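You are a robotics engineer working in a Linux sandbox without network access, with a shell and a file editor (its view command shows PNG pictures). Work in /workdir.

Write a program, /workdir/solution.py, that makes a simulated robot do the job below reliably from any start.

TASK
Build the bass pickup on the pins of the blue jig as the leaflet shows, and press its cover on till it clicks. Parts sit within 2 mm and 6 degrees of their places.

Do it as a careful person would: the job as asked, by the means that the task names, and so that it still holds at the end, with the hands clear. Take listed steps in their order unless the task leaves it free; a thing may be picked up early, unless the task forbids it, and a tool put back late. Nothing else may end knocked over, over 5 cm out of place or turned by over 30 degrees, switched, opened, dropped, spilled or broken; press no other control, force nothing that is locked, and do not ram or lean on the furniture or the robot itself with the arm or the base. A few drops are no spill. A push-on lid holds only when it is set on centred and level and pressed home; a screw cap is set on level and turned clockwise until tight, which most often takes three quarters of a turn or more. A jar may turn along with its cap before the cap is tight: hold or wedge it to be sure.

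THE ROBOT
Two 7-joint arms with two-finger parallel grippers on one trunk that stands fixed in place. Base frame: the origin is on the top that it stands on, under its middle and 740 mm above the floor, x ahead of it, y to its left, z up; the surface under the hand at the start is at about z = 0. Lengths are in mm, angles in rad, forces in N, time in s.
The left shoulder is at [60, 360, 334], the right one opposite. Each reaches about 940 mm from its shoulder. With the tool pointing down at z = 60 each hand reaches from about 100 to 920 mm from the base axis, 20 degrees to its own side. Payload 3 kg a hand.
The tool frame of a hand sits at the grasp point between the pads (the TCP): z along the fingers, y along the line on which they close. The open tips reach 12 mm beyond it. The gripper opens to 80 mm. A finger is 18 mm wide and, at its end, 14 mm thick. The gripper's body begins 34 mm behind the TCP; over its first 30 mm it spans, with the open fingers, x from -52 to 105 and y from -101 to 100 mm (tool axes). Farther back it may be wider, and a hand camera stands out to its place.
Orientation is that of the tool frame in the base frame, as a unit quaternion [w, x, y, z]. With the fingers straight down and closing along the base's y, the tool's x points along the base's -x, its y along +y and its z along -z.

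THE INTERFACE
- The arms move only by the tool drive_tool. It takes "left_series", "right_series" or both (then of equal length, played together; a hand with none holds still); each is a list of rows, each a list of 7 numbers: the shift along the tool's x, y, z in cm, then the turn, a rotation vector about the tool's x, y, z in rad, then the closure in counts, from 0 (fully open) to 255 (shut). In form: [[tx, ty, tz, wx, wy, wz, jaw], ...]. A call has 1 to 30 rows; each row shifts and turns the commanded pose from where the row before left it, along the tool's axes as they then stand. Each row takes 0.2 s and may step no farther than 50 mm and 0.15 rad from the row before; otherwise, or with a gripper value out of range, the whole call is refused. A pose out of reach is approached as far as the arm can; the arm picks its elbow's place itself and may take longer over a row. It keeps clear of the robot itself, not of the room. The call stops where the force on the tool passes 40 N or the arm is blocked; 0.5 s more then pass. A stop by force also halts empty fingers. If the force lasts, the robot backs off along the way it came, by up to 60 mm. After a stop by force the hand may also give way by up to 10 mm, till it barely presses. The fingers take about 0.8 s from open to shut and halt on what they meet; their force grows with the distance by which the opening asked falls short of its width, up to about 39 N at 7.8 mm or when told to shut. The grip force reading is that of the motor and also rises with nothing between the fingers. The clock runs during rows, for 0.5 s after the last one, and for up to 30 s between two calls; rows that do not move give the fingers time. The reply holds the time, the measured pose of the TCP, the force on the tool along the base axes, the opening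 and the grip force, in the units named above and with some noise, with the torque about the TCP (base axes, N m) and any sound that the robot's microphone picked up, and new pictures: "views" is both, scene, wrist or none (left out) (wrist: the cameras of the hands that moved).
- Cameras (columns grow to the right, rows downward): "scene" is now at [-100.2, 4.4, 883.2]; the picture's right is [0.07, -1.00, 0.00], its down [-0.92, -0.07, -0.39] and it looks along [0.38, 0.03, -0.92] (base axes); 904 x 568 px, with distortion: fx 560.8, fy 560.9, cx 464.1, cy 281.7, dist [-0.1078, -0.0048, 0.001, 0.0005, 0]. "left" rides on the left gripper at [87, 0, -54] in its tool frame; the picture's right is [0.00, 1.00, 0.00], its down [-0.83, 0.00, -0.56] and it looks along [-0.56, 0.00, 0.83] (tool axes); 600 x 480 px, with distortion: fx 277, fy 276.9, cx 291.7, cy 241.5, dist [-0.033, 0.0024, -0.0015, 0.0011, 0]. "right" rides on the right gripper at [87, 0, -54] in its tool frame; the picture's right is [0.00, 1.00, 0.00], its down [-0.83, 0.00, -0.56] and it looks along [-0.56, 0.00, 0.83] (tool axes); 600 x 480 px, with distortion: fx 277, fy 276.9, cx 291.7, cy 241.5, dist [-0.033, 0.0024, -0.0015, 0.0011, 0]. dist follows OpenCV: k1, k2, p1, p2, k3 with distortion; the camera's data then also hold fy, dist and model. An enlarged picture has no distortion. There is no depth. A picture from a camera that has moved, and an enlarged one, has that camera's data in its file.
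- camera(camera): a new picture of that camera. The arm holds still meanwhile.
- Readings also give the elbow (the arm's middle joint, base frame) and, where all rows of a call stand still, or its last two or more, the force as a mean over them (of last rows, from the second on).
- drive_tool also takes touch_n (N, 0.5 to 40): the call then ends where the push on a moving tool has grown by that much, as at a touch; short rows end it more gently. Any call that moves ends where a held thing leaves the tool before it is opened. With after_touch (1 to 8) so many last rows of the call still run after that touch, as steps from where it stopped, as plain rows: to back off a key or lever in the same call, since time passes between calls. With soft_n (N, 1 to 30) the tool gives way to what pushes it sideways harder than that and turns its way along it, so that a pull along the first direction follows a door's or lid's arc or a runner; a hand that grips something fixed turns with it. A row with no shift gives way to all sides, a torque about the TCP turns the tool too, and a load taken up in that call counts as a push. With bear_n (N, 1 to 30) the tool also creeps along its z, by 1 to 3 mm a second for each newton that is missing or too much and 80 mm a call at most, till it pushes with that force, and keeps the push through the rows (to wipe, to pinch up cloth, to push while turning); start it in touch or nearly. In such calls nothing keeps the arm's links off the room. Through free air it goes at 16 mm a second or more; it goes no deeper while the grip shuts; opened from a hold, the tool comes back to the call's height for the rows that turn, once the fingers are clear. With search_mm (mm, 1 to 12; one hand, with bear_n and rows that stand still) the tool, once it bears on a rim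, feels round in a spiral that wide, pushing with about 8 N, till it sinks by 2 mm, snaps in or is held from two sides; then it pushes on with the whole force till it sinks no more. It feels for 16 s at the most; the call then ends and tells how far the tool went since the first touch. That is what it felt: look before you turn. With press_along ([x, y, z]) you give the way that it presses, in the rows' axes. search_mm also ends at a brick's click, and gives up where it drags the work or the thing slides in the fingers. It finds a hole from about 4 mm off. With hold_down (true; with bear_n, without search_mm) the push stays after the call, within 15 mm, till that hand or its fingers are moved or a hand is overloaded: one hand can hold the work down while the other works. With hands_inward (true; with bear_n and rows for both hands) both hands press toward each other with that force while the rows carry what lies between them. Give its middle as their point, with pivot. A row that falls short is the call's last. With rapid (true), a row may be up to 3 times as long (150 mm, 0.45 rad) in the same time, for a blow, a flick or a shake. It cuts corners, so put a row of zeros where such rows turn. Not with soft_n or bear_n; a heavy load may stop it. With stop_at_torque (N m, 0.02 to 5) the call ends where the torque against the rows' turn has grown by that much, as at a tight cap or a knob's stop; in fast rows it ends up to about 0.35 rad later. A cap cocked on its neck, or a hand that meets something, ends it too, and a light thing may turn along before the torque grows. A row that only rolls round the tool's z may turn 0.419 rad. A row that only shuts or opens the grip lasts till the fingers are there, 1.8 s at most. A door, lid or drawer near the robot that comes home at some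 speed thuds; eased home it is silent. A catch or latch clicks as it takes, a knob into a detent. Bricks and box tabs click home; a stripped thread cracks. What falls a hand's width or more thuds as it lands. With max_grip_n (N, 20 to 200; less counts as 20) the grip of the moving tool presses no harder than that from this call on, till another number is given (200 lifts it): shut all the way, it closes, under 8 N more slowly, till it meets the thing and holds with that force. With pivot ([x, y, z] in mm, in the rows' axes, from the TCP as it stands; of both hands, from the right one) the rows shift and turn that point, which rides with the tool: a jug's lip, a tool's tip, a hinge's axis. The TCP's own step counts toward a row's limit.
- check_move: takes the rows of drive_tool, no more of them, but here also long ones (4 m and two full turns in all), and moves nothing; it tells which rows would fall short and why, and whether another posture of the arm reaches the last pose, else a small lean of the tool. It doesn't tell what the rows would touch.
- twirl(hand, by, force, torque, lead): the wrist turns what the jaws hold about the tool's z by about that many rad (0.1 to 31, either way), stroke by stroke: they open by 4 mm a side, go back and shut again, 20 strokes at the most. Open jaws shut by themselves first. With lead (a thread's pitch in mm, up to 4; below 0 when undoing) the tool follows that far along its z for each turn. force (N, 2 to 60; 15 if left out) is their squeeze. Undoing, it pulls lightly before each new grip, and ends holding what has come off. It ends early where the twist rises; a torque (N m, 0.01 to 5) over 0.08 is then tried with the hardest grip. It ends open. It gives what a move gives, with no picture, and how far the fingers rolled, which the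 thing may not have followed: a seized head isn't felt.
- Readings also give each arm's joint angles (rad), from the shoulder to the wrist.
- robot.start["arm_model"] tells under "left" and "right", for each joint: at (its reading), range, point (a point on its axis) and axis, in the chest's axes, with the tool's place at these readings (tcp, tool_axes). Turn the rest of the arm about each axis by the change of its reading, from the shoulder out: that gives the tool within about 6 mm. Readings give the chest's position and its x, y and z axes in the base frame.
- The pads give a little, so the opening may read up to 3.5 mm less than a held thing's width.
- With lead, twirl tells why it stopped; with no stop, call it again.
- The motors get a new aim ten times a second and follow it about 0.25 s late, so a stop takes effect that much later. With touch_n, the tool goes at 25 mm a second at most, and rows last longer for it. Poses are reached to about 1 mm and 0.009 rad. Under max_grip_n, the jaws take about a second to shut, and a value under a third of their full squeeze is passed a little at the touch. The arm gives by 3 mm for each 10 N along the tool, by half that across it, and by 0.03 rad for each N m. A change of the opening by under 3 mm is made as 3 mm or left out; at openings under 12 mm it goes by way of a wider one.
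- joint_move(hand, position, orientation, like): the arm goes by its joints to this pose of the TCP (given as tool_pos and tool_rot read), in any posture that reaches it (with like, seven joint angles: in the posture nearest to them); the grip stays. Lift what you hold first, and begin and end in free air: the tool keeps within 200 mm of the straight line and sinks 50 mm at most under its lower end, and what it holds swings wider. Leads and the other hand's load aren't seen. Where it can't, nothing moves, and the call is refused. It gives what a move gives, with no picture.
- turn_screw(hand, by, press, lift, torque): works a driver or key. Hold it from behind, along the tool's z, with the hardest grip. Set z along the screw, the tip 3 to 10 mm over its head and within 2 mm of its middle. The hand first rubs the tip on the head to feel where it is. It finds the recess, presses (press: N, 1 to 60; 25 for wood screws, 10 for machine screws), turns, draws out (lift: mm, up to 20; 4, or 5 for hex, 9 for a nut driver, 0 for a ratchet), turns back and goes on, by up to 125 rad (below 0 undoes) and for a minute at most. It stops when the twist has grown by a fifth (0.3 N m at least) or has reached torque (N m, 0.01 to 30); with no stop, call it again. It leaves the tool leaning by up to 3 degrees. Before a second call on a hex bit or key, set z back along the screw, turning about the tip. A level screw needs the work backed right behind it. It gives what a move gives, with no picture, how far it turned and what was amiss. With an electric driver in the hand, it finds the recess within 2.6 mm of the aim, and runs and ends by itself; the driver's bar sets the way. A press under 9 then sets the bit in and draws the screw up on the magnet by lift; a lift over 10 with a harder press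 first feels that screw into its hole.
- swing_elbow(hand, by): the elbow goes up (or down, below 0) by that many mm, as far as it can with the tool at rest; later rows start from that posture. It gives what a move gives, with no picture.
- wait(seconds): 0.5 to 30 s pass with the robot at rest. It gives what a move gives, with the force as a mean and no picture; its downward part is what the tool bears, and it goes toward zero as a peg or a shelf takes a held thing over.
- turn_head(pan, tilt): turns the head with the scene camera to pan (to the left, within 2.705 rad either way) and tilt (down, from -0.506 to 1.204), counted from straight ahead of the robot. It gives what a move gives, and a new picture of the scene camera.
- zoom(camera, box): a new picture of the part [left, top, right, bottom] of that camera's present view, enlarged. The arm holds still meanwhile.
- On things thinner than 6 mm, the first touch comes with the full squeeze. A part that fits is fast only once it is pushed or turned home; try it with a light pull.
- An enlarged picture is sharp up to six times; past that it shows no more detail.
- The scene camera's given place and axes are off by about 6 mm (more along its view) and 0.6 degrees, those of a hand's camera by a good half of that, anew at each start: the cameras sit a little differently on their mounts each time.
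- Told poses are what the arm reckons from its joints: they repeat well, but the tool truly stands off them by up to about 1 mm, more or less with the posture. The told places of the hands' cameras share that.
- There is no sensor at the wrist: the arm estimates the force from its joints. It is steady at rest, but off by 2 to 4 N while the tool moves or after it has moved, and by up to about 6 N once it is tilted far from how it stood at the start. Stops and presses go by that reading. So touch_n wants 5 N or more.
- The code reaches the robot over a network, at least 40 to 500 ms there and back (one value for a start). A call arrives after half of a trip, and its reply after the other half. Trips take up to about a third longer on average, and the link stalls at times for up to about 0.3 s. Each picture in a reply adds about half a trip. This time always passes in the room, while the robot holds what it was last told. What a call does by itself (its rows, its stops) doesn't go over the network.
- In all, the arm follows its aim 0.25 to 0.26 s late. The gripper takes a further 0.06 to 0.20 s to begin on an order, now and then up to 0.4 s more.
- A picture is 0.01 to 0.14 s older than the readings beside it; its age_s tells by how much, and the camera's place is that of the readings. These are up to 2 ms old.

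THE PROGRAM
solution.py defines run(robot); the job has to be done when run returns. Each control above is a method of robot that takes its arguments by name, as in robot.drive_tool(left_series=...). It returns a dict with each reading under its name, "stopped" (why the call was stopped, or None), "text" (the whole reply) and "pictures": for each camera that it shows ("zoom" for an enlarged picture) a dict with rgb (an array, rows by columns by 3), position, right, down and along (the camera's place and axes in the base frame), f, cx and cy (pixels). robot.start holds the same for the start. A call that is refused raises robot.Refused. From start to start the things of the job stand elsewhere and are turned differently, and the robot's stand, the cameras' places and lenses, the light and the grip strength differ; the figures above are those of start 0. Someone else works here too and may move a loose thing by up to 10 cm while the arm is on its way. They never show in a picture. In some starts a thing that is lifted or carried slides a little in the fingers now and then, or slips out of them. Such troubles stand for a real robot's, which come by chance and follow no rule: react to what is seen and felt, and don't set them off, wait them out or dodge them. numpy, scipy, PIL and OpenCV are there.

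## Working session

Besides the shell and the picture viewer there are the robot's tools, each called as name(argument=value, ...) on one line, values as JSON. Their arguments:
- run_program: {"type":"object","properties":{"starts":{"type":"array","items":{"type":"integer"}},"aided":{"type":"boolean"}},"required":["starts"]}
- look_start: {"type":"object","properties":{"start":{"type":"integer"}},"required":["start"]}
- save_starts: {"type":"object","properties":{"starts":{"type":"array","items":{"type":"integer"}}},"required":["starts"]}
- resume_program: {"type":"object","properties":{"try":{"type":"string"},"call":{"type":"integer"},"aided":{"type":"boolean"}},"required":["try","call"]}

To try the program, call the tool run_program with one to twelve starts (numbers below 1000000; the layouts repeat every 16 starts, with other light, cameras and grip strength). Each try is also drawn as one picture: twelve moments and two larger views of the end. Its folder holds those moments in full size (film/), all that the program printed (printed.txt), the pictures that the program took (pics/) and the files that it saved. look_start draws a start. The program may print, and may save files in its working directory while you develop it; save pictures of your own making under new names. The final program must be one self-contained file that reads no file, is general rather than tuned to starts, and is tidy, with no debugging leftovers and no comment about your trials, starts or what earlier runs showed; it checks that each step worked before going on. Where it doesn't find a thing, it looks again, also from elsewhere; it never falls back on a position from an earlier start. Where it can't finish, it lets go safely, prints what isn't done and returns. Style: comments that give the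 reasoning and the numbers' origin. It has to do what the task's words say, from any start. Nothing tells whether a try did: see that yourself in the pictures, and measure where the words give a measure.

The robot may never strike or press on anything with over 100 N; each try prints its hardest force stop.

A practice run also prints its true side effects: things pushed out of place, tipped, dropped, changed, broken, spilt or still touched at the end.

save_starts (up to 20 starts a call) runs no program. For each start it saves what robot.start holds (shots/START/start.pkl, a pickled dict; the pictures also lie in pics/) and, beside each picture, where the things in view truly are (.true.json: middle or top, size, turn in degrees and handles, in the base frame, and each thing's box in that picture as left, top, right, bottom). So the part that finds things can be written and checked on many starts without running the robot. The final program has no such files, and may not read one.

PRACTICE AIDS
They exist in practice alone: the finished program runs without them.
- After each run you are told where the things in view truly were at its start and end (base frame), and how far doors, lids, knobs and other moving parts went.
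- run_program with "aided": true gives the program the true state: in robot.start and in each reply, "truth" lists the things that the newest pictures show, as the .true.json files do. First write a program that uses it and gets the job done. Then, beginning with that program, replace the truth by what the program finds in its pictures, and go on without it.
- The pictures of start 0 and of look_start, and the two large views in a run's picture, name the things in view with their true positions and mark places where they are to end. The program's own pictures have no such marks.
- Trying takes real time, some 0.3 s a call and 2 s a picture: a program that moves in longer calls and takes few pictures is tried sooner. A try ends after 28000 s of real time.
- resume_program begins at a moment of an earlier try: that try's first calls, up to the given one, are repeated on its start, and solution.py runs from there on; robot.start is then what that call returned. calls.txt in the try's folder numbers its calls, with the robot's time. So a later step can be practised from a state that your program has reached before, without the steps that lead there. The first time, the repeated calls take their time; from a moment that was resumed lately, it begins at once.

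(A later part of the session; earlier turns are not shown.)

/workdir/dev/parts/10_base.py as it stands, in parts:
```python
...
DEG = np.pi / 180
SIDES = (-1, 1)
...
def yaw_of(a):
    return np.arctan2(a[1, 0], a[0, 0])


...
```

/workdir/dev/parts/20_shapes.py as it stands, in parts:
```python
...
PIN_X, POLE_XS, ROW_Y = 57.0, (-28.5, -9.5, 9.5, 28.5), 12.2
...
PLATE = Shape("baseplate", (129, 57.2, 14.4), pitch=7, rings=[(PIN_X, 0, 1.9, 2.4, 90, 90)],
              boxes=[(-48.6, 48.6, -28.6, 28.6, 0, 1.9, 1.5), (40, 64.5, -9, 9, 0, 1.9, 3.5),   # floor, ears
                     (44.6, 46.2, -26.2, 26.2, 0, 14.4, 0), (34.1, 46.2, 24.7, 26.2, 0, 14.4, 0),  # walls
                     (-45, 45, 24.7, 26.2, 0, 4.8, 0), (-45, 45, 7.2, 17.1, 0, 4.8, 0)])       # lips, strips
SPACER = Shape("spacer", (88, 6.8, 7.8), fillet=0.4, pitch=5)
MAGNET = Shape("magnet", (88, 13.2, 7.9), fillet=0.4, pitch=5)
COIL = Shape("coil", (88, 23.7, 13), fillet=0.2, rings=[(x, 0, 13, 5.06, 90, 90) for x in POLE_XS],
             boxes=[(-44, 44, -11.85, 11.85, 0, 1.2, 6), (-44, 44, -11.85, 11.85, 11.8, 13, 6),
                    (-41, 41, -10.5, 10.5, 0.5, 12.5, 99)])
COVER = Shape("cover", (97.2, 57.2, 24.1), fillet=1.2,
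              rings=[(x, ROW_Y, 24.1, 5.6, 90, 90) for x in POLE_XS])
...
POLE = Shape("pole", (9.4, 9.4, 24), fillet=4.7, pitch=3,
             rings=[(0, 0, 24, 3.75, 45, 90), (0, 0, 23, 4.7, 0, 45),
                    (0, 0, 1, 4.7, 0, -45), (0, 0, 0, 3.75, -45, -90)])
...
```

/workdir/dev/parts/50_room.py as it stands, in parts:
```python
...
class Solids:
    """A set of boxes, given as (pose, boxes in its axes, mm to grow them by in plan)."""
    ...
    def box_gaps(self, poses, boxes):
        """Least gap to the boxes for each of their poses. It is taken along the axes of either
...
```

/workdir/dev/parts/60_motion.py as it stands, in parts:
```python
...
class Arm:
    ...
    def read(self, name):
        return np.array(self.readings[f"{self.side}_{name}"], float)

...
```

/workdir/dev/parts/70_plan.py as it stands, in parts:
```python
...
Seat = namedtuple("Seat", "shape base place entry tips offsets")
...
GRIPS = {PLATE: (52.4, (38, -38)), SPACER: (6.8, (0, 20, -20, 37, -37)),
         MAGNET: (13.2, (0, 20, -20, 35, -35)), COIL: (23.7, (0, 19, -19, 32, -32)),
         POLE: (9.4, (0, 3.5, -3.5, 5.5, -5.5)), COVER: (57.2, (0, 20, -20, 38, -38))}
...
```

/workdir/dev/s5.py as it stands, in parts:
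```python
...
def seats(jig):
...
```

```bash
cd /workdir && cat dev/spy.py dev/sp.sh dev/ov.py dev/ed.py dev/build.py dev/load.py; cat dev/s0.py dev/s4.py dev/s5.py; ls; ls runs | tail -30; nproc; free -g
```

```text
# ---- DEV ONLY: instrumentation
import pickle, time, sys, traceback
np.set_printoptions(precision=2,suppress=True,linewidth=220)
SPY=dict(n=0,t=0,log=[],quiet=0,rd={})
def p6(a): return np.r_[a[:3,3],Rotation.from_matrix(a[:3,:3]).as_euler('xyz',degrees=True)]
def d6(a,b):
    d=between(a,b); d[3:]/=DEG; return d
_print=print
_spyfile=[]
def print(*a):
    if not _spyfile: _spyfile.append(open('spy.txt','w'))
    _print('[%d %.0fs]'%(SPY['n'],SPY['t']),*a,flush=True,file=_spyfile[0])
    if len(a)==1 and not a[0].startswith(' ') and 'is fitted' not in a[0]: _print('[%d]'%SPY['n'],a[0][:110])
class SpyRobot:
    def __init__(s,r): s.r=r; s.start=r.start; s.Refused=r.Refused
    def __getattr__(s,name):
        def call(**k):
            SPY['n']+=1
            try: r=getattr(s.r,name)(**k)
            except s.r.Refused as e:
                SPY['n']-=1; print('  REFUSED',name,str(e)[:150],k.get('hand'),np.array(SPY['rd'].get(k.get('hand','')+'_joint angles',0)),np.array(k.get('like',0))); raise
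            SPY['rd'].update(r)
            SPY['t']=r.get('time',SPY['t'])
            if 'pictures' in r and 'zoom' in r['pictures']: r['pictures']['zoom']['n']=SPY['n']
            side=k.get('hand') or ('left' if 'left_series' in k else 'right')
            if name=='check_move':
                if 'fall short' in r['text']: print('  check',r['text'][:200])
            elif name!='zoom':
                extra=[l for l in r['text'].split('\n') if l and not l.startswith(('time','left_','right_','chest','head','truth','[','right joints','left joints'))]
                if r.get('stopped') or extra or 'bear_n' in k: print('  ',name,side,' / '.join(extra).replace('the force on the tool changed by as much as was asked; the commanded pose now lies on the row','TOUCH')[:330],'F',r[side+'_force'],'w',r[side+'_gripper_width'])
                if 'left the tool' in (r.get('stopped') or ''):
                    SPY['n']+=2; s.r.wait(seconds=1); t=s.r.camera(camera=side); print('  SLIP at',r[side+'_tool_pos'],[(x['name'],x['centre'],x['yaw'],x['tilt']) for x in t.get('truth',[]) if np.hypot(*(np.array(x['centre'])-r[side+'_tool_pos'])[:2])<90])
            return r
        return call
_View=View.__init__
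def _vi(s,picture,camera): _View(s,picture,camera); s.n=picture.get('n',0)
View.__init__=_vi
_fit,_best=fit,best_fit
def _rec(shape,guess,at,sup,views,hiders,doubt):
    who=[f.name for f in traceback.extract_stack() if f.name in('calibrate','find_jig','examine','check_hold','check_base','check_seat','find')]
    if 'find' in who or SPY['quiet']: return
    v=views[0]; name=getattr(shape,'name','fingers')
    print('   fit',who[-1] if who else '',name,'pic',v.n,'sup %.2f'%sup,'d',d6(guess,at),'at',p6(at))
    SPY['log'].append(dict(who=who,n=v.n,f=v.f,c=v.centre,pose=v.pose,tool=getattr(v,'tool',None),shape=name,guess=guess,at=at,sup=sup,hiders=list(hiders),doubt=doubt))
def fit(shape,guess,doubt,views,hiders=(),reach=1.5):
    at,sup=_fit(shape,guess,doubt,views,hiders,reach); _rec(shape,guess,at,sup,views,hiders,doubt); return at,sup
def best_fit(shape,guesses,doubt,views,hiders,reach):
    SPY['quiet']+=1
    try: at,sup=_best(shape,guesses,doubt,views,hiders,reach)
    finally: SPY['quiet']-=1
    _rec(shape,guesses[0],at,sup,views,hiders,doubt); return at,sup
def _wrap(cls,name,after):
    f=getattr(cls,name)
    def g(s,*a,**k):
        t0=time.process_time(); r=f(s,*a,**k); after(s,r,time.process_time()-t0,*a,**k); return r
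    setattr(cls,name,g)
_wrap(Planner,'next_move',lambda s,m,dt,seat: print(' PLAN',m.thing.shape.name,m.thing.middle[:2].round(),'' if m.thing.upright else 'LYING','seat' if m.seated else 'carry' if m.grip.width else 'drag',m.arm.side,'lean %.0f'%(np.arcsin(m.grip.tool[2,0])/DEG),'yaw %.0f'%(wrap(yaw_of(m.grip.tool)+np.pi)/DEG),'open %.1f'%m.grip.opening,'cost %.1f'%m.cost,'to',m.goal[:2,3].round(),'q',m.posture,'%.1fs'%dt))
_wrap(Map,'find',lambda s,F,dt,c,k: print(' FIND',{x.name:n for x,n in c.items() if n>0},'->',' '.join('%s%s(%.0f,%.0f|%.0f)'%(f.shape.name[:2],'' if f.upright else 'L',*f.middle[:2],100*f.support) for f in F),'%.1fs'%dt))
def _drv(s,r,dt,*legs,**o):
    if o: print('   drive',o,'off',d6(legs[-1][0],s.tool),'F',s.read('force'),'T',s.read('ft_torque'),'z %.1f'%s.tool[2,3])
_wrap(Arm,'drive',_drv)
_wrap(Arm,'take_up',lambda s,r,dt,t: print('   took',t.shape.name,'w',s.width,'hold',p6(s.hold)))
_wrap(Eyes,'check_seat',lambda s,r,dt,t,seat,place: print('  SEAT',t.shape.name,r,d6(seat.base.at@place,t.at)))
_wrap(Eyes,'find_jig',lambda s,r,dt: print(' scene corr',p6(s.scene),'jig',p6(r.at)))
_nm=Planner.next_move
def _nm2(s,seat):
    try: return _nm(s,seat)
    except Setback as e:
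        SPY['lost']=SPY.get('lost',0)+1
        if SPY['lost']>=2: raise Unfinished('DEV '+str(e))
        raise
Planner.next_move=_nm2
_run=run
def run(robot):
    try: _run(SpyRobot(robot))
    except Exception: print(' ',traceback.format_exc()); _print('CRASH',traceback.format_exc()[-350:])
    finally: pickle.dump(SPY['log'],open('log.pkl','wb'))
#!/bin/bash
# sp.sh RUN from to [grep]
awk -v a=$2 -v b=$3 '{n=substr($1,2)+0} n>=a&&n<=b' /workdir/runs/*$1/spy.txt | grep -E "${4:-.}" | sed -E 's/ +/ /g; s/\[ /[/g; s/ \]/]/g; s/ [0-9]+s\]/]/' | cut -c1-${W:-190}
"""python3 dev/ov.py RUN out.png cols scale picnumbers... : overlays of the logged fits"""
exec(open('/workdir/dev/load.py').read())
import os
SH={s.name:s for s in COUNTS}; SH['fingers']=OpenFingers()
def rundir(r): return glob.glob('/workdir/runs/*%s'%r)[-1]
def fits(r): return pickle.load(open(rundir(r)+'/log.pkl','rb'))
def png(r,n):
    d=rundir(r); calls=[int(l.split()[0]) for l in open(d+'/calls.txt') if l.split()[-1]=='zoom']
    fs=sorted(glob.glob(d+'/pics/*_zoom.png'),key=lambda f:int(os.path.basename(f).split('_')[0]))
    return fs[calls.index(n)-len(calls)]
def view_of(r,e):
    rgb=cv2.imread(png(r,e['n']))[:,:,::-1]
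    v=View(dict(rgb=rgb,f=e['f'],cx=e['c'][0],cy=e['c'][1]),e['pose']); v.tool=e['tool']; return v
if __name__=='__main__':
    r,out,cols,scale=sys.argv[1:5]; L=fits(r); fs=[]
    for n in map(int,sys.argv[5:]):
        es=[e for e in L if e['n']==abs(n)]
        im=cv2.imread(png(r,abs(n)))
        if n>0:
            for e in {e['shape']+str(e['guess'][:2,3].round(-1)):e for e in es}.values(): im=draw(view_of(r,e),[(SH[e['shape']],e['at'],e['hiders'],(0,0,255))],im)
        cv2.putText(im,'%d %s'%(abs(n),' '.join('%s %.2f'%(e['shape'],e['sup']) for e in es)),(5,20),0,.6,(0,255,255),2)
        f='/tmp/ov%d.png'%len(fs); cv2.imwrite(f,im); fs.append(f)
    os.system('python3 /workdir/dev/mont.py %s %s %s %s'%(out,cols,scale,' '.join(fs)))
P='/workdir/dev/parts/'
import glob
def sub(f,a,b):
    f=glob.glob(P+f+'*')[0] if not f.startswith('/') else f
    s=open(f).read(); assert s.count(a)==1,(f,a,s.count(a)); open(f,'w').write(s.replace(a,b))
"""python3 dev/build.py [extra files...]: parts (+ extra, for probes) -> solution.py"""
import glob,sys
files=sorted(glob.glob('/workdir/dev/parts/*.py'))+sys.argv[1:]
open('/workdir/solution.py','w').write('\n\n\n'.join(open(f).read().strip('\n') for f in files)+'\n')
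"""exec the parts into one namespace for offline work"""
import glob, numpy as np, cv2, pickle, sys, time
np.set_printoptions(precision=2,suppress=True,linewidth=200)
for _f in sorted(glob.glob('/workdir/dev/parts/*.py')):
    exec(compile(open(_f).read(),_f,'exec'),globals())
sys.path.insert(0,'/workdir/dev')
from mont import mont
def draw(view,items,im=None):
    im=view.rgb[:,:,::-1].copy() if im is None else im
    for shape,at,hiders,col in items:
        p,_=view.edges(shape,at,hiders)
        for u in view.pixels(apply(at,p)): cv2.circle(im,tuple(int(round(v*16)) for v in u),20,col,-1,cv2.LINE_AA,4)
    return im
def p6(a): return np.r_[a[:3,3],Rotation.from_matrix(a[:3,:3]).as_euler('xyz',degrees=True)]
exec(open('/workdir/dev/load.py').read())
import json
def log(n): return pickle.load(open(glob.glob('/workdir/runs/01[23]_start%d/log.pkl'%n)[0],'rb'))
def truth(n):
    return list({(t['name'],tuple(t['centre'])):t for f in glob.glob('/workdir/shots/%d/pics/*.true.json'%(n%16)) for t in json.load(open(f))['things']}.values())
def rect(views,x0,x1,y0,y1,step=1.0,z=0):
    X,Y=np.meshgrid(np.arange(x1,x0,-step),np.arange(y1,y0,-step),indexing='ij')
    P=np.dstack([X,Y,0*X+z]); out=np.zeros(P.shape,np.uint8); done=np.zeros(X.shape,bool)
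    for v in views:
        m=v.shows(P)&~done; out[m]=v.sample(v.rgb,P)[m]; done|=m
    return out
exec(open('/workdir/dev/s0.py').read())
NAMES={'brass baseplate':PLATE,'ceramic bar magnet':MAGNET,'maple spacer':SPACER,'wound coil':COIL,'steel pole piece':POLE,'cream pickup cover':COVER,'pole block':BLOCK}
COUNTS={JIG:1,BLOCK:1,COVER:1,PLATE:1,COIL:2,MAGNET:1,SPACER:2,POLE:12}
def make(n):
    L=log(n); vs=[View(p,told_camera(p)) for p in L['tiles']+[L['full']]]
    sp=np.vstack([MAST[:12],BASES]+[np.hstack(Kinematics(s,L['rd']).spheres(np.array(L['rd'][s+'_joint angles'])))[0] for s in('left','right')])
    jy=[-7,-29,-47,-62,-131,-17,-422,-35,-92,-23,-11,22,-326,-128,-20,28][n%16]
    return Map(vs,(-20,-1000),(680,520),sp)
if __name__=='__main__':
  ims=[]
  for n in map(int,sys.argv[1:]):
    t0=time.time(); M=make(n); t1=time.time(); F=M.find(COUNTS,[]); t2=time.time()
    T=[t for t in truth(n) if t['name'] in NAMES]
    off=np.median([min((f.middle[:2]-t['centre'][:2] for t in T if NAMES[t['name']] is f.shape),key=np.linalg.norm) for f in F if f.shape not in(JIG,BLOCK,POLE)],0)
    msg=[]; used=set(); errs=[]
    for t in T:
        c=[f for f in F if f.shape is NAMES[t['name']] and np.hypot(*(f.middle[:2]-off-t['centre'][:2]))<10 and (tilt_of(f.at)>1)==(t['tilt']>45)]
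        if c: used.add(c[0]); errs.append(np.hypot(*(c[0].middle[:2]-off-t['centre'][:2])))
        else: msg.append('MISS %s %s'%(t['name'],t['centre'][:2]))
    for f in F:
        if f not in used and f.shape not in(JIG,BLOCK): msg.append('EXTRA %s %s tilt %d %.2f %.2f'%(f.shape.name,(f.middle[:2]-off).round(),tilt_of(f.at)/DEG,f.support,0))
    print(n,'t %.1f %.1f'%(t1-t0,t2-t1),'off',off,'maxerr %.1f'%max(errs),' '.join('%s%.0f/%.0f'%(f.shape.name[0] if tilt_of(f.at)<1 else 'L',f.support*100,0) for f in F),msg)
__n=__name__; __name__='x'
exec(open('/workdir/dev/s4.py').read())
import os
class FakeRobot:
    def __init__(s,rd): s.start=rd
def world(n):
    f='/workdir/dev/cache%d.pkl'%n
    if not os.path.exists(f):
        M=make(n); F=M.find({**COUNTS,POLE:8},[]); T=[t for t in truth(n) if t['name'] in NAMES]
        off=np.median([min((f.middle[:2]-t['centre'][:2] for t in T if NAMES[t['name']] is f.shape),key=np.linalg.norm) for f in F if f.shape not in(JIG,BLOCK,POLE)],0)
        D=flat(*-off); things=[]
        for t in T: things.append((NAMES[t['name']].name,flat(*t['centre'][:2],t['yaw']*DEG)@(LYING if t['tilt']>45 else LEVEL)))
        for t in F:
            t.at=D@t.at
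            if not t.upright and t.support>.43 and t.middle[0]>20 and abs(t.middle[1])<380:
                for i,(nm,a) in enumerate(things):
                    if nm=='pole' and np.hypot(*(Thing(POLE,a).middle-t.middle)[:2])<10: things[i]=('pole',flat(*Thing(POLE,a).middle[:2],yaw_of(t.ground))@LYING)
            if t.upright and t.support>.6 and abs(t.middle[1])<450 and not any(nm==t.shape.name and np.hypot(*(Thing(t.shape,a).middle-t.middle)[:2])<12 for nm,a in things) and not (t.shape is POLE and t.middle[1]>300): things.append((t.shape.name,flat(*t.at[:2,3],yaw_of(t.at))))
        if not any(nm=='block' for nm,_ in things): things.append(('block',flat(F[0].at[0,3]-90,F[0].at[1,3]-160,np.pi/2)))
        fx=[(D@a,b,d) for a,b,d in M.fixtures()]
        ok=cv2.erode(np.uint8(M.bare),np.ones((15,15)))[::16,::16]>0
        pickle.dump((things,fx,M.places[::16,::16][ok][:,:2]-off,log(n)['rd']),open(f,'wb'))
    things,fx,spots,rd=pickle.load(open(f,'rb'))
    SH={s.name:s for s in COUNTS}
    room=Room(); room.fixtures=fx; room.things=[Thing(SH[nm],a) for nm,a in things]
    arms=[Arm(FakeRobot(rd),s,room,dict(rd)) for s in('left','right')]; arms[0].other,arms[1].other=arms[1],arms[0]
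    P=Planner(room,arms); P.spots=spots
    return room,arms,P
def seats(jig):
    plate=yield Seat(PLATE,jig,(0,0,19.3),9,4,38)
    for s in SIDES: yield Seat(SPACER,plate,(0,s*20.95,1.9),12.5,3.6,20)
    yield Seat(MAGNET,plate,(0,0,1.9),12.5,5,20)
    c1=yield Seat(COIL,plate,(0,-12.2,9.8),4.6,6,19)
    c2=yield Seat(COIL,plate,(0,12.2,9.8),13,10,19)
    for c in(c1,c2):
        for x in POLE_XS: yield Seat(POLE,c,(x,0,-5),18,17,5.5)
    yield Seat(COVER,plate,(0,0,1.9),27,8,0)
def lean_of(T): return np.arcsin(T[2,0])/DEG
if __n=='__main__':
  for n in map(int,sys.argv[1:]):
    room,arms,P=world(n); jig=room.loose(JIG)[0]; jig.fitted=True; g=seats(jig); th=None; out=[]; T0=time.time()
    while True:
        try: seat=g.send(th)
        except StopIteration: break
        for k in range(6):
            t0=time.time()
            try: m=P.next_move(seat)
            except Setback as e:
                out.append('\n     <<%s %.0fs>>'%(e,time.time()-t0)); th=(room.loose(seat.shape) or [Thing(POLE,LEVEL)])[0]; break
            th=m.thing
            if m.seated: out.append('%s%s%.1f'%(seat.shape.name[0],m.arm.side[0].upper(),m.cost)); break
            out.append('\n     <%s %s%s: %s %s lean %.0f cost %.1f to %s tilt %.0f %.0fs>'%(th.shape.name,th.middle[:2].round(),'' if th.upright else ' LYING','carry' if m.grip.width else 'DRAG',m.arm.side,lean_of(m.grip.tool),m.cost,m.goal[:2,3].round(),tilt_of(m.goal)/DEG,time.time()-t0))
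            th.at=m.goal
            if th.shape is POLE and abs(th.at[2,2])>.7: th.at=flat(*th.middle[:2])
        th.at=seat.base.at@pose(seat.place); th.fitted=True
    print(n%16,'%.0fs'%(time.time()-T0),*out,flush=True)
dev
pics
runs
shots
solution.py
start0
012_start18
012_start19
012_start20
012_start21
012_start22
012_start23
013_start24
013_start25
013_start26
013_start27
013_start28
013_start29
013_start30
013_start31
014_start14
014_start2
014_start3
014_start5
015_start14
016_start14
016_start9
017_start14
018_start14
018_start5
019_start14
019_start5
020_start0
020_start1
020_start2
020_start3
2
               total        used        free      shared  buff/cache   available
Mem:               3           0           3           0           0           3
Swap:              0           0           0
```

View /workdir/start0/pics/000_scene.png

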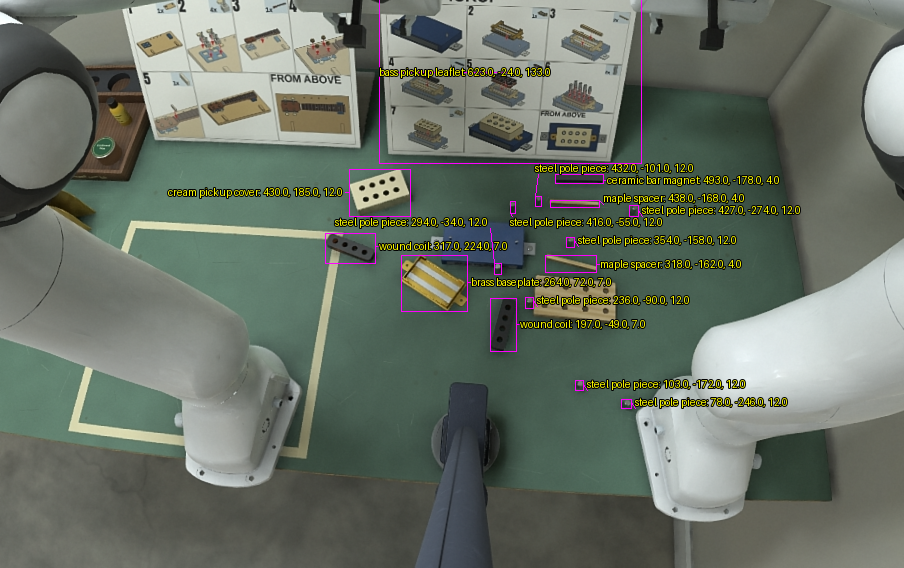

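```bash
cd /workdir && W=260 dev/sp.sh 020_start0 0 999 "REFUSED|PLAN|fitting|FIND|not done" | tail -60
```

```text
[319] PLAN pole [78. -248.] carry left lean -28 yaw -91 open 17.4 cost 3.5 to [268. 104.] q [1.4 0.64 -0.05 2.04 -1.44 -0.13 1.25] 1.4s
[320] REFUSED joint_move it found no way there; nothing moved left [0.58 0.07 0.1 2.17 -0.73 0.61 0.64] [1.4 0.64 -0.05 2.04 -1.44 -0.13 1.25]
[321] REFUSED joint_move it found no way there; nothing moved left [0.96 0.35 0.06 2.11 -1.09 0.25 0.95] [1.4 0.64 -0.05 2.04 -1.44 -0.13 1.25]
[321] REFUSED joint_move it found no way there; nothing moved left [0.96 0.35 0.06 2.11 -1.09 0.25 0.95] [1.4 0.64 -0.05 2.04 -1.44 -0.13 1.25]
[322] REFUSED joint_move it found no way there; nothing moved left [1.17 0.55 0.21 2.14 -1.26 -0.02 0.99] [1.4 0.64 -0.05 2.04 -1.44 -0.13 1.25]
[323] REFUSED joint_move it found no way there; nothing moved left [1.02 0.47 0.38 2.2 -1.09 0.05 0.81] [1.4 0.64 -0.05 2.04 -1.44 -0.13 1.25]
[324] REFUSED joint_move it found no way there; nothing moved left [1.25 0.47 0.06 2.23 -1.38 0.02 1.1] [1.4 0.64 -0.05 2.04 -1.44 -0.13 1.25]
[325] REFUSED joint_move it found no way there; nothing moved left [1.14 0.38 0.19 2.3 -1.15 0.07 0.87] [1.4 0.64 -0.05 2.04 -1.44 -0.13 1.25]
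[325] fitting the pole: the robot finds no way there
[332] FIND {'block': 1, 'cover': 1, 'pole': 1} -> bl(249,-168|87) co(427,185|97) po(78,-248|79) 1.7s
[332] PLAN pole [78. -248.] carry left lean -28 yaw -136 open 17.4 cost 4.8 to [268. 104.] q [0.79 0.73 0.68 2.17 -0.01 0.12 -1.09] 1.6s
[333] REFUSED joint_move it found no way there; nothing moved left [0.4 0.12 0.33 2.24 -0. 0.73 -0.55] [0.79 0.73 0.68 2.17 -0.01 0.12 -1.09]
[333] REFUSED joint_move it found no way there; nothing moved left [0.4 0.12 0.33 2.24 -0. 0.73 -0.55] [0.79 0.73 0.68 2.17 -0.01 0.12 -1.09]
[334] REFUSED joint_move it found no way there; nothing moved left [0.4 0.06 0.34 2.21 0.02 0.82 -0.56] [0.79 0.73 0.68 2.17 -0.01 0.12 -1.09]
[336] REFUSED joint_move it found no way there; nothing moved left [0.91 0.34 0.19 2.12 0.01 0.6 -0.83] [0.79 0.73 0.68 2.17 -0.01 0.12 -1.09]
[336] REFUSED joint_move it found no way there; nothing moved left [0.91 0.34 0.19 2.12 0.01 0.6 -0.83] [0.79 0.73 0.68 2.17 -0.01 0.12 -1.09]
[337] REFUSED joint_move it found no way there; nothing moved left [0.78 0.17 0.32 2.06 0.02 0.82 -0.82] [0.79 0.73 0.68 2.17 -0.01 0.12 -1.09]
[338] REFUSED joint_move it found no way there; nothing moved left [0.58 0.08 0.52 1.92 0.03 1.06 -0.82] [0.79 0.73 0.68 2.17 -0.01 0.12 -1.09]
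[338] fitting the pole: the robot finds no way there
[344] FIND {'block': 1, 'cover': 1, 'pole': 1} -> bl(249,-168|85) co(427,185|96) po(78,-248|84) 1.8s
[344] PLAN pole [78. -248.] carry left lean 55 yaw 44 open 17.4 cost 5.3 to [268. 104.] q [0.3 1.23 1.05 2.24 -0.02 -0.06 1.6] 1.5s
[347] REFUSED joint_move it found no way there; nothing moved left [0.2 0.6 0.72 2.19 0.06 0.5 1.05] [0.27 1.15 1.11 2.28 0.06 -0.04 1.6]
[347] REFUSED joint_move it found no way there; nothing moved left [0.2 0.6 0.72 2.19 0.06 0.5 1.05] [0.27 1.15 1.11 2.28 0.06 -0.04 1.6]
[349] REFUSED joint_move it found no way there; nothing moved left [0.18 0.79 0.98 2.22 0.11 0.31 1.3] [0.3 1.23 1.05 2.24 -0.02 -0.06 1.6]
[349] REFUSED joint_move it found no way there; nothing moved left [0.18 0.79 0.98 2.22 0.11 0.31 1.3] [0.3 1.23 1.05 2.24 -0.02 -0.06 1.6]
[350] REFUSED joint_move it found no way there; nothing moved left [0.04 0.55 1.16 2.23 0.31 0.5 1.28] [0.3 1.23 1.05 2.24 -0.02 -0.06 1.6]
[352] REFUSED joint_move it found no way there; nothing moved left [0.06 0.78 1.22 2.2 0.25 0.33 1.42] [0.3 1.23 1.05 2.24 -0.02 -0.06 1.6]
[352] REFUSED joint_move it found no way there; nothing moved left [0.06 0.78 1.22 2.2 0.25 0.33 1.42] [0.3 1.23 1.05 2.24 -0.02 -0.06 1.6]
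[352] fitting the pole: the robot finds no way there
[359] FIND {'block': 1, 'cover': 1, 'pole': 1} -> bl(249,-168|88) co(427,185|98) po(78,-248|76) 2.1s
[359] PLAN pole [78. -248.] carry right lean 55 yaw 89 open 17.4 cost 5.4 to [244. -40.] q [1.68 0.13 -0.18 2.94 -0.03 1.04 -0.03] 1.4s
[361] REFUSED joint_move it found no way there; nothing moved right [1.06 -0.08 -0.06 2.73 -0.02 1.14 -0.02] [1.68 0.13 -0.18 2.94 -0.03 1.04 -0.03]
[361] REFUSED joint_move it found no way there; nothing moved right [1.06 -0.08 -0.06 2.73 -0.02 1.14 -0.02] [1.68 0.13 -0.18 2.94 -0.03 1.04 -0.03]
[362] REFUSED joint_move it found no way there; nothing moved right [1.05 -0.19 -0.05 2.72 -0.02 1.25 -0.02] [1.68 0.13 -0.18 2.94 -0.03 1.04 -0.03]
[363] REFUSED joint_move it found no way there; nothing moved right [1.38 -0.21 -0.09 2.93 -0.05 0.98 -0.15] [1.68 0.13 -0.18 2.94 -0.03 1.04 -0.03]
[364] REFUSED joint_move it found no way there; nothing moved right [1.25 -0.35 0.05 2.92 -0. 1.12 -0.19] [1.68 0.13 -0.18 2.94 -0.03 1.04 -0.03]
[365] REFUSED joint_move it found no way there; nothing moved right [1.25 -0.46 0.06 2.9 0. 1.26 -0.2] [1.68 0.13 -0.18 2.94 -0.03 1.04 -0.03]
[366] REFUSED joint_move it found no way there; nothing moved right [1.29 -0.55 0.01 2.86 -0.02 1.39 -0.19] [1.68 0.13 -0.18 2.94 -0.03 1.04 -0.03]
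[366] fitting the pole: the robot finds no way there
[373] FIND {'block': 1, 'cover': 1, 'pole': 1} -> bl(249,-168|86) co(427,185|97) po(78,-248|79) 1.7s
[373] PLAN pole [78. -248.] carry left lean -28 yaw -91 open 17.4 cost 5.5 to [268. 104.] q [1.4 0.64 -0.04 2.04 -1.45 -0.13 1.25] 1.5s
[374] REFUSED joint_move it found no way there; nothing moved left [0.61 0.07 0.07 2.17 -0.73 0.62 0.64] [1.4 0.64 -0.04 2.04 -1.45 -0.13 1.25]
[374] REFUSED joint_move it found no way there; nothing moved left [0.61 0.07 0.07 2.17 -0.73 0.62 0.64] [1.4 0.64 -0.04 2.04 -1.45 -0.13 1.25]
[375] REFUSED joint_move it found no way there; nothing moved left [1.19 0.55 0.19 2.15 -1.22 -0.03 0.96] [1.4 0.64 -0.04 2.04 -1.45 -0.13 1.25]
[376] REFUSED joint_move it found no way there; nothing moved left [1.04 0.47 0.36 2.21 -1.07 0.04 0.79] [1.4 0.64 -0.04 2.04 -1.45 -0.13 1.25]
[377] REFUSED joint_move it found no way there; nothing moved left [1. 0.3 0.29 2.3 -1.3 -0.09 1.01] [1.4 0.64 -0.04 2.04 -1.45 -0.13 1.25]
[378] REFUSED joint_move it found no way there; nothing moved left [0.84 0.12 0.14 2.32 -1.21 -0.13 1.09] [1.4 0.64 -0.04 2.04 -1.45 -0.13 1.25]
[379] REFUSED joint_move it found no way there; nothing moved left [0.93 0.15 -0.14 2.39 -1.3 -0.16 1.23] [1.4 0.64 -0.04 2.04 -1.45 -0.13 1.25]
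[379] fitting the pole: the robot finds no way there
[386] FIND {'block': 1, 'cover': 1, 'pole': 1} -> bl(249,-168|88) co(427,185|97) po(78,-248|82) 2.0s
[386] PLAN pole [78. -248.] carry left lean -28 yaw -136 open 17.4 cost 6.8 to [268. 104.] q [0.79 0.73 0.68 2.17 -0.01 0.12 -1.09] 1.8s
[387] REFUSED joint_move it found no way there; nothing moved left [0.4 0.12 0.34 2.24 -0.01 0.73 -0.55] [0.79 0.73 0.68 2.17 -0.01 0.12 -1.09]
[387] REFUSED joint_move it found no way there; nothing moved left [0.4 0.12 0.34 2.24 -0.01 0.73 -0.55] [0.79 0.73 0.68 2.17 -0.01 0.12 -1.09]
[388] REFUSED joint_move it found no way there; nothing moved left [0.39 0.06 0.34 2.21 0.02 0.81 -0.56] [0.79 0.73 0.68 2.17 -0.01 0.12 -1.09]
[390] REFUSED joint_move it found no way there; nothing moved left [0.28 0.32 0.81 2.12 0.06 0.59 -0.86] [0.79 0.73 0.68 2.17 -0.01 0.12 -1.09]
[390] REFUSED joint_move it found no way there; nothing moved left [0.28 0.32 0.81 2.12 0.06 0.59 -0.86] [0.79 0.73 0.68 2.17 -0.01 0.12 -1.09]
[391] REFUSED joint_move it found no way there; nothing moved left [0.2 0.14 0.88 2.02 0.2 0.82 -0.91] [0.79 0.73 0.68 2.17 -0.01 0.12 -1.09]
[392] REFUSED joint_move it found no way there; nothing moved left [0.07 0.11 1.01 1.97 0.2 0.91 -0.9] [0.79 0.73 0.68 2.17 -0.01 0.12 -1.09]
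[392] fitting the pole: the robot finds no way there
[392] not done: fitting the pole, and the steps after it
```

```bash
cd /workdir && W=230 dev/sp.sh 020_start1 0 999 "REFUSED|PLAN|fitting|FIND|not done|drive|examine spacer" | tail -70
```

```text
[61] fitting the spacer: the spacer is not where it was seen
[69] FIND {'block': 1, 'cover': 1, 'coil': 2, 'magnet': 1, 'spacer': 3, 'pole': 8} -> bl(252,-195|95) co(463,163|94) co(141,-91|97) co(328,193|98) ma(447,38|90) sp(509,-106|94) sp(381,-290|81) po(331,-248|90) po(297,-339|90) po(22
[69] PLAN spacer [381. -290.] seat left lean -0 yaw -81 open 14.8 cost 1.3 to [319. -9.] q [1.11 0.91 0. 1.42 0. 0.82 -0.29] 0.4s
[73] fit examine spacer pic 73 sup 1.00 d [-0.34 -0.17 0.04 -0. 0.07 -0.2] at [379.29 -285.93 0.17 -0.01 0.14 99.23]
[74] PLAN spacer [379. -286.] seat left lean -0 yaw -81 open 14.8 cost 0.7 to [319. -9.] q [1.11 0.89 0. 1.44 -0. 0.81 -0.3] 0.5s
[77] drive {'touch_n': 8} off [-0.14 0.4 0.57 -0.16 -0.01 -0.18] F [0.2 1.1 2.3] T [-0.08 -0.04 0.08] z 15.2
[84] drive {'touch_n': 12} off [-0.28 0.06 -1.34 0.21 -0.22 -0.03] F [1.4 -0.4 1.8] T [0.08 0.11 0.2] z 39.2
[90] PLAN spacer [509. -106.] drag left lean -0 yaw 4 open 0.0 cost 2.7 to [459. -106.] q [0.8 0.69 0. 1.82 -0. 0.64 0.87] 0.5s
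[92] fit examine spacer pic 92 sup 0.80 d [0.3 -0.61 -0.18 0.03 0. -0.37] at [505.36 -103.78 0.08 0. 0.04 93.24]
[92] PLAN spacer [505. -104.] drag left lean -0 yaw 3 open 0.0 cost 2.4 to [455. -104.] q [0.81 0.68 0. 1.84 -0. 0.63 0.86] 0.3s
[95] drive {'touch_n': 8} off [0.26 -0.11 -0.12 0.01 -0.23 -0.2] F [1.4 1.1 2.9] T [-0.14 -0.05 0.05] z 20.0
[104] FIND {'block': 1, 'cover': 1, 'coil': 2, 'magnet': 1, 'spacer': 2, 'pole': 8} -> bl(252,-195|94) co(463,163|93) co(141,-91|96) co(328,193|97) ma(447,38|90) sp(509,-106|97) po(297,-339|90) po(331,-248|90) po(343,-162|86) po(2
[104] PLAN spacer [509. -106.] drag right lean -25 yaw 19 open 0.0 cost 4.2 to [459. -106.] q [0.78 0.46 -0.21 2.54 0.07 -0.28 0.2] 0.6s
[109] fit examine spacer pic 109 sup 0.51 d [0.17 -0.39 0.09 -0.04 0. -0.24] at [504.16 -107.42 0.33 -0.06 0.03 93.83]
[109] fitting the spacer: the spacer is not where it was seen
[117] FIND {'block': 1, 'cover': 1, 'coil': 2, 'magnet': 1, 'spacer': 3, 'pole': 8} -> bl(252,-195|95) co(463,163|95) co(141,-91|97) co(328,193|98) ma(447,38|95) sp(509,-106|98) po(297,-339|91) po(343,-162|86) po(331,-248|88) po(2
[127] FIND {'spacer': 3} -> 0.2s
[138] FIND {'spacer': 3} -> 0.5s
[141] FIND {'spacer': 3} -> 0.3s
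[144] FIND {'spacer': 3} -> 0.1s
[144] PLAN spacer [509. -106.] drag right lean -0 yaw 4 open 0.0 cost 5.1 to [459. -106.] q [0.52 0.42 0. 2.33 0. 0.4 0.45] 0.6s
[148] fit examine spacer pic 148 sup 0.75 d [0.33 -0.33 -0.29 0.03 -0. -0.4] at [506.04 -105.3 -0.05 0. 0.02 93.63]
[148] PLAN spacer [506. -105.] drag right lean -0 yaw 4 open 0.0 cost 4.4 to [456. -105.] q [0.52 0.41 -0. 2.34 0. 0.39 0.46] 0.6s
[151] drive {'touch_n': 8} off [-0.27 0.08 0.15 0.23 0.01 0.08] F [-0.2 0.1 3.3] T [-0.02 -0.07 0.28] z 19.6
[160] FIND {'block': 1, 'cover': 1, 'coil': 2, 'magnet': 1, 'spacer': 3, 'pole': 8} -> bl(252,-195|95) co(463,163|94) co(141,-91|96) co(328,193|98) ma(447,38|90) sp(509,-105|99) po(343,-162|87) po(227,-305|85) po(297,-339|87) po(3
[171] FIND {'spacer': 3} -> 0.2s
[181] FIND {'spacer': 3} -> 0.5s
[184] FIND {'spacer': 3} -> 0.1s
[187] FIND {'spacer': 3} -> 0.3s
[187] PLAN spacer [509. -105.] drag right lean -25 yaw 19 open 0.0 cost 6.2 to [459. -105.] q [0.78 0.46 -0.21 2.54 0.07 -0.28 0.2] 0.7s
[191] fit examine spacer pic 191 sup 0.80 d [1.63 -2.16 -1.29 -0.01 0. 0.01] at [507.46 -103.97 -1.03 -0.03 0.04 94.08]
[191] PLAN spacer [507. -104.] drag right lean -25 yaw 19 open 0.0 cost 5.5 to [457. -104.] q [0.78 0.47 -0.21 2.54 0.07 -0.28 0.2] 0.5s
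[195] drive {'touch_n': 8} off [0.33 -0.22 -0.32 -0.07 -0.19 0.11] F [0.3 -1.2 0.6] T [0.02 -0.11 0.24] z 21.6
[204] FIND {'block': 1, 'cover': 1, 'coil': 2, 'magnet': 1, 'spacer': 3, 'pole': 8} -> bl(252,-195|94) co(463,163|94) co(141,-91|97) co(328,193|98) ma(447,38|93) sp(509,-105|97) po(331,-248|89) po(227,-305|86) po(297,-339|88) po(3
[215] FIND {'spacer': 3} -> 0.2s
[225] FIND {'spacer': 3} -> 0.4s
[228] FIND {'spacer': 3} -> 0.3s
[231] FIND {'spacer': 3} -> 0.3s
[231] PLAN spacer [509. -105.] drag right lean -0 yaw -10 open 0.0 cost 7.3 to [459. -105.] q [0.52 0.42 -0. 2.33 0. 0.4 0.69] 0.6s
[235] fit examine spacer pic 235 sup 0.70 d [-0.79 -1.21 -0.65 0.02 -0.06 -0.27] at [505.81 -104.24 -0.38 -0. -0.02 94.74]
[235] PLAN spacer [506. -104.] drag right lean -0 yaw 5 open 0.0 cost 6.5 to [456. -104.] q [0.52 0.42 -0. 2.33 0. 0.39 0.44] 0.6s
[239] drive {'touch_n': 8} off [-0.07 -0.16 0.02 -0.23 -0.01 -0.08] F [-1. -2.2 0.8] T [0.15 -0.13 0.34] z 19.4
[248] FIND {'block': 1, 'cover': 1, 'coil': 2, 'magnet': 1, 'spacer': 3, 'pole': 8} -> bl(252,-195|94) co(463,163|94) co(141,-91|97) co(328,193|98) ma(447,38|93) sp(508,-103|91) po(297,-339|91) po(331,-248|89) po(227,-305|86) po(3
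[259] FIND {'spacer': 3} -> 0.2s
[269] FIND {'spacer': 3} -> 0.4s
[272] FIND {'spacer': 3} -> 0.3s
[275] FIND {'spacer': 3} -> 0.3s
[275] PLAN spacer [508. -103.] drag right lean -25 yaw 21 open 0.0 cost 8.2 to [458. -103.] q [0.73 0.46 -0.17 2.54 0.06 -0.29 0.16] 0.6s
[279] fit examine spacer pic 279 sup 0.79 d [0.06 -1.7 -1.13 -0.03 0.04 1.19] at [505.47 -103.29 -0.96 -0.05 0.07 96.17]
[279] PLAN spacer [505. -103.] drag right lean -25 yaw 21 open 0.0 cost 7.5 to [455. -103.] q [0.74 0.46 -0.18 2.55 0.06 -0.29 0.17] 0.9s
[283] drive {'touch_n': 8} off [0.11 -0.44 0.19 -0.23 0.04 0.21] F [1.1 0.1 0.3] T [-0.15 0.08 0.25] z 21.3
[292] FIND {'block': 1, 'cover': 1, 'coil': 2, 'magnet': 1, 'spacer': 3, 'pole': 8} -> bl(252,-195|96) co(463,163|95) co(141,-91|96) co(328,193|98) ma(447,38|93) sp(509,-103|98) po(297,-339|89) po(227,-305|87) po(331,-248|88) po(2
[303] FIND {'spacer': 3} -> 0.1s
[313] FIND {'spacer': 3} -> 0.4s
[316] FIND {'spacer': 3} -> 0.1s
[319] FIND {'spacer': 3} -> 0.3s
[319] PLAN spacer [509. -103.] drag right lean -0 yaw -8 open 0.0 cost 9.3 to [459. -103.] q [0.52 0.42 0. 2.32 0. 0.4 0.66] 0.6s
[323] fit examine spacer pic 323 sup 0.71 d [-0.73 -1.18 -0.38 0.02 -0.04 -0.17] at [506. -102.78 -0.24 -0.01 -0.02 96.59]
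[323] PLAN spacer [506. -103.] drag right lean -0 yaw -8 open 0.0 cost 8.7 to [456. -103.] q [0.52 0.42 -0. 2.33 0. 0.39 0.67] 0.6s
[326] drive {'touch_n': 8} off [-0.68 0.19 0.16 0.11 -0.12 -0.27] F [0.9 -1.6 1.] T [0.05 0.02 0.12] z 19.4
[335] FIND {'block': 1, 'cover': 1, 'coil': 2, 'magnet': 1, 'spacer': 3, 'pole': 8} -> bl(252,-195|94) co(463,163|94) co(141,-91|96) co(328,193|98) ma(447,38|91) sp(509,-102|98) po(297,-339|89) po(331,-248|88) po(343,-162|86) po(2
[346] FIND {'spacer': 3} -> 0.2s
[356] FIND {'spacer': 3} -> 0.5s
[359] FIND {'spacer': 3} -> 0.1s
[362] FIND {'spacer': 3} -> 0.3s
[362] PLAN spacer [509. -102.] drag right lean -25 yaw 22 open 0.0 cost 10.1 to [459. -102.] q [0.71 0.46 -0.16 2.54 0.05 -0.28 0.15] 0.6s
[366] fit examine spacer pic 366 sup 0.77 d [1.14 -1.8 -1.09 -0.03 0.06 -0.49] at [507.07 -102.1 -0.88 -0.06 0.1 96.57]
[366] PLAN spacer [507. -102.] drag right lean -25 yaw 22 open 0.0 cost 9.5 to [457. -102.] q [0.73 0.46 -0.17 2.54 0.06 -0.29 0.16] 0.6s
[370] drive {'touch_n': 8} off [0.32 0.31 0.07 -0.11 0.3 0.01] F [1.3 -2.3 2.4] T [-0.04 0.17 0.32] z 21.4
[372] not done: fitting the spacer, and the steps after it
```

```bash
cd /workdir && python3 - <<'E'
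exec(open('/workdir/dev/ed.py').read())
s=open('dev/s5.py').read()
a=s.index('def seats'); b=s.index('def lean_of')
s=s[:a]+'''def seats(jig):
    plate=yield Seat(PLATE,jig,(0,0,19.3),9,4,[-38])
    for s in SIDES: yield Seat(SPACER,plate,(0,s*20.95,1.9),12.5,3.6,[0,20,-20])
    yield Seat(MAGNET,plate,(0,0,1.9),12.5,5,[0,20,-20])
    c1=yield Seat(COIL,plate,(0,-12.2,9.8),4.6,6,[0,19,-19])
    c2=yield Seat(COIL,plate,(0,12.2,9.8),13,10,[0,19,-19])
    for c in(c1,c2):
        for x in POLE_XS: yield Seat(POLE,c,(x,0,-5),18,17,GRIPS[POLE][1])
    yield Seat(COVER,plate,(0,0,1.9),27,8,[0])
'''+s[b:]
s=s.replace("            th.at=m.goal\n","            out.append('yaw %.0f fix %.0f near %s'%(yaw_of(th.ground)/DEG,Solids([(a,b,0) for a,b,_ in room.fixtures]).box_gaps(th.at,th.shape.boxes)[0],sorted((round(Solids([(t.at,t.shape.boxes,0)]).box_gaps(th.at,th.shape.boxes)[0]),t.shape.name) for t in room.things if t is not th)[:2]))\n            th.at=m.goal\n")
open('dev/s5.py','w').write(s)
E
ls dev/cache*; (timeout 560 python3 dev/s5.py 16 17 18 19 20 21 22 23 > /tmp/a.txt 2>&1 &  timeout 560 python3 dev/s5.py 24 25 26 27 28 29 30 31 > /tmp/b.txt 2>&1; wait); cat /tmp/a.txt /tmp/b.txt | sed -E 's/ [a-z][LR][0-9]\.[0-9]//g'
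```

```text
dev/cache16.pkl
dev/cache17.pkl
dev/cache18.pkl
dev/cache19.pkl
dev/cache20.pkl
dev/cache21.pkl
dev/cache22.pkl
dev/cache23.pkl
dev/cache24.pkl
dev/cache25.pkl
dev/cache26.pkl
dev/cache27.pkl
dev/cache28.pkl
dev/cache29.pkl
dev/cache30.pkl
dev/cache31.pkl
0 10s 
     <magnet [ 493. -178.]: DRAG right lean -0 cost 0.7 to [ 443. -178.] tilt 0 0s> yaw -86 fix 35 near [(54, 'pole'), (76, 'pole')] 
     <pole [  78. -246.]: carry left lean -28 cost 2.8 to [333. 135.] tilt 0 1s> yaw -119 fix 342 near [(126, 'block'), (271, 'jig')]
1 8s 
     <spacer [ 510. -105.]: DRAG right lean -8 cost 2.0 to [ 445. -105.] tilt 0 1s> yaw -88 fix 22 near [(92, 'pole'), (104, 'magnet')] 
     <cover [462. 162.]: DRAG left lean -0 cost 0.7 to [442. 162.] tilt 0 0s> yaw -84 fix 36 near [(72, 'jig'), (96, 'baseplate')]
2 7s 
     <<no loose pole is in sight 0s>>
3 11s 
     <pole [126. -32.]: carry left lean 45 cost 2.1 to [326.  92.] tilt 0 2s> yaw -95 fix 348 near [(119, 'jig'), (131, 'baseplate')] 
     <pole [ 373. -219.] LYING: carry left lean 51 cost 4.3 to [326.  92.] tilt 6 0s> yaw 169 fix 97 near [(71, 'pole'), (73, 'pole')]
4 11s 
     <magnet [ 490. -251.]: DRAG right lean -0 cost 0.7 to [ 455. -251.] tilt 0 0s> yaw -88 fix 42 near [(46, 'pole'), (84, 'pole')] 
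     <coil [461. 147.]: DRAG left lean -0 cost 0.7 to [441. 147.] tilt 0 0s> yaw -80 fix 54 near [(119, 'pole'), (152, 'jig')] 
     <cover [ 257. -136.]: carry left lean -0 cost 1.1 to [336.  97.] tilt 0 1s> yaw -108 fix 234 near [(0, 'jig'), (12, 'baseplate')]
5 9s 
     <spacer [ 457. -216.]: carry right lean 15 cost 1.9 to [204.  97.] tilt 0 1s> yaw -70 fix 49 near [(53, 'magnet'), (75, 'pole')]
6 13s 
     <pole [ 149. -413.]: carry right lean 55 cost 3.6 to [310. -70.] tilt 0 1s> yaw -144 fix 371 near [(106, 'block'), (145, 'jig')] 
     <pole [ 539. -664.]: carry right lean 45 cost 2.4 to [ 262. -118.] tilt 0 1s> yaw 141 fix 7 near [(235, 'jig'), (247, 'block')] 
     <cover [ 476. -203.]: DRAG right lean -0 cost 0.7 to [ 426. -203.] tilt 0 0s> yaw -91 fix 18 near [(109, 'jig'), (133, 'baseplate')]
7 7s 
     <spacer [ 488. -123.]: DRAG right lean -0 cost 0.7 to [ 453. -123.] tilt 0 0s> yaw -100 fix 39 near [(25, 'magnet'), (70, 'coil')] 
     <magnet [ 481. -236.]: carry right lean 45 cost 2.8 to [159.  68.] tilt 0 0s> yaw 98 fix 55 near [(130, 'pole'), (132, 'pole')]
8 10s 
     <spacer [ 459. -272.]: carry right lean -0 cost 1.4 to [210. -18.] tilt 0 1s> yaw -75 fix 57 near [(61, 'pole'), (81, 'jig')] 
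     <pole [ 123. -105.] LYING: carry right lean 51 cost 2.9 to [234. -66.] tilt 6 0s> yaw 18 fix 395 near [(139, 'block'), (164, 'jig')] 
     <cover [474.  37.]: DRAG left lean -0 cost 0.7 to [439.  37.] tilt 0 0s> yaw -96 fix 26 near [(65, 'jig'), (85, 'baseplate')]
9 8s 
     <spacer [ 494. -172.]: DRAG right lean -0 cost 0.9 to [ 459. -172.] tilt 0 0s> yaw -73 fix 16 near [(110, 'jig'), (113, 'pole')]
10 13s 
     <spacer [ 481. -177.]: DRAG right lean -0 cost 0.7 to [ 461. -177.] tilt 0 0s> yaw -71 fix 35 near [(28, 'cover'), (67, 'spacer')] 
     <pole [111. -46.]: carry left lean 45 cost 2.4 to [291. 117.] tilt 0 2s> yaw 0 fix 424 near [(125, 'block'), (184, 'jig')] 
     <pole [ 149. -258.]: carry left lean -15 cost 1.8 to [291. 117.] tilt 0 1s> yaw 121 fix 328 near [(62, 'block'), (227, 'jig')]
11 10s 
     <magnet [  71. -124.]: carry left lean 30 cost 2.9 to [175. 157.] tilt 0 0s> yaw -174 fix 365 near [(51, 'block'), (109, 'pole')] 
     <cover [403. -12.]: DRAG left lean -0 cost 0.7 to [383. -12.] tilt 0 0s> yaw 94 fix 45 near [(40, 'jig'), (52, 'baseplate')]
12 9s 
     <pole [ 426. -169.] LYING: carry right lean -0 cost 0.9 to [ 244. -117.] tilt 90 1s> yaw -7 fix 94 near [(41, 'cover'), (70, 'jig')] 
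     <pole [ 255. -111.] LYING: carry right lean 51 cost 2.7 to [279. -87.] tilt 6 0s> yaw 30 fix 260 near [(117, 'cover'), (121, 'jig')] 
     <<no loose pole is in sight 0s>> 
     <<no loose pole is in sight 0s>> 
     <<no loose pole is in sight 0s>>
13 10s 
     <magnet [ 55. -94.]: carry right lean -0 cost 4.5 to [322.  82.] tilt 0 0s> yaw -76 fix 411 near [(1, 'pole'), (61, 'pole')] 
     <pole [ 294. -339.] LYING: carry left lean -0 cost 1.3 to [336. 172.] tilt 90 1s> yaw -3 fix 174 near [(41, 'block'), (134, 'jig')] 
     <pole [  40. -114.] LYING: carry right lean -15 cost 6.5 to [124. -96.] tilt 90 0s> yaw 16 fix 430 near [(156, 'block'), (171, 'cover')] 
     <pole [130. -86.] LYING: carry left lean 45 cost 3.2 to [220. 240.] tilt 90 0s> yaw 60 fix 344 near [(111, 'jig'), (113, 'cover')] 
     <pole [346. 178.] LYING: carry right lean 51 cost 4.1 to [321.  32.] tilt 174 0s> yaw 30 fix 117 near [(125, 'pole'), (129, 'cover')] 
     <pole [226. 250.] LYING: carry left lean 51 cost 4.6 to [296.  83.] tilt 174 0s> yaw 60 fix 238 near [(113, 'cover'), (256, 'jig')]
14 7s
15 9s 
     <spacer [473. -43.]: DRAG right lean -0 cost 0.7 to [453. -43.] tilt 0 0s> yaw -86 fix 60 near [(58, 'coil'), (68, 'pole')] 
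     <pole [131.  16.]: carry right lean -28 cost 2.2 to [ 331. -110.] tilt 0 2s> yaw 8 fix 398 near [(116, 'block'), (164, 'jig')]
```

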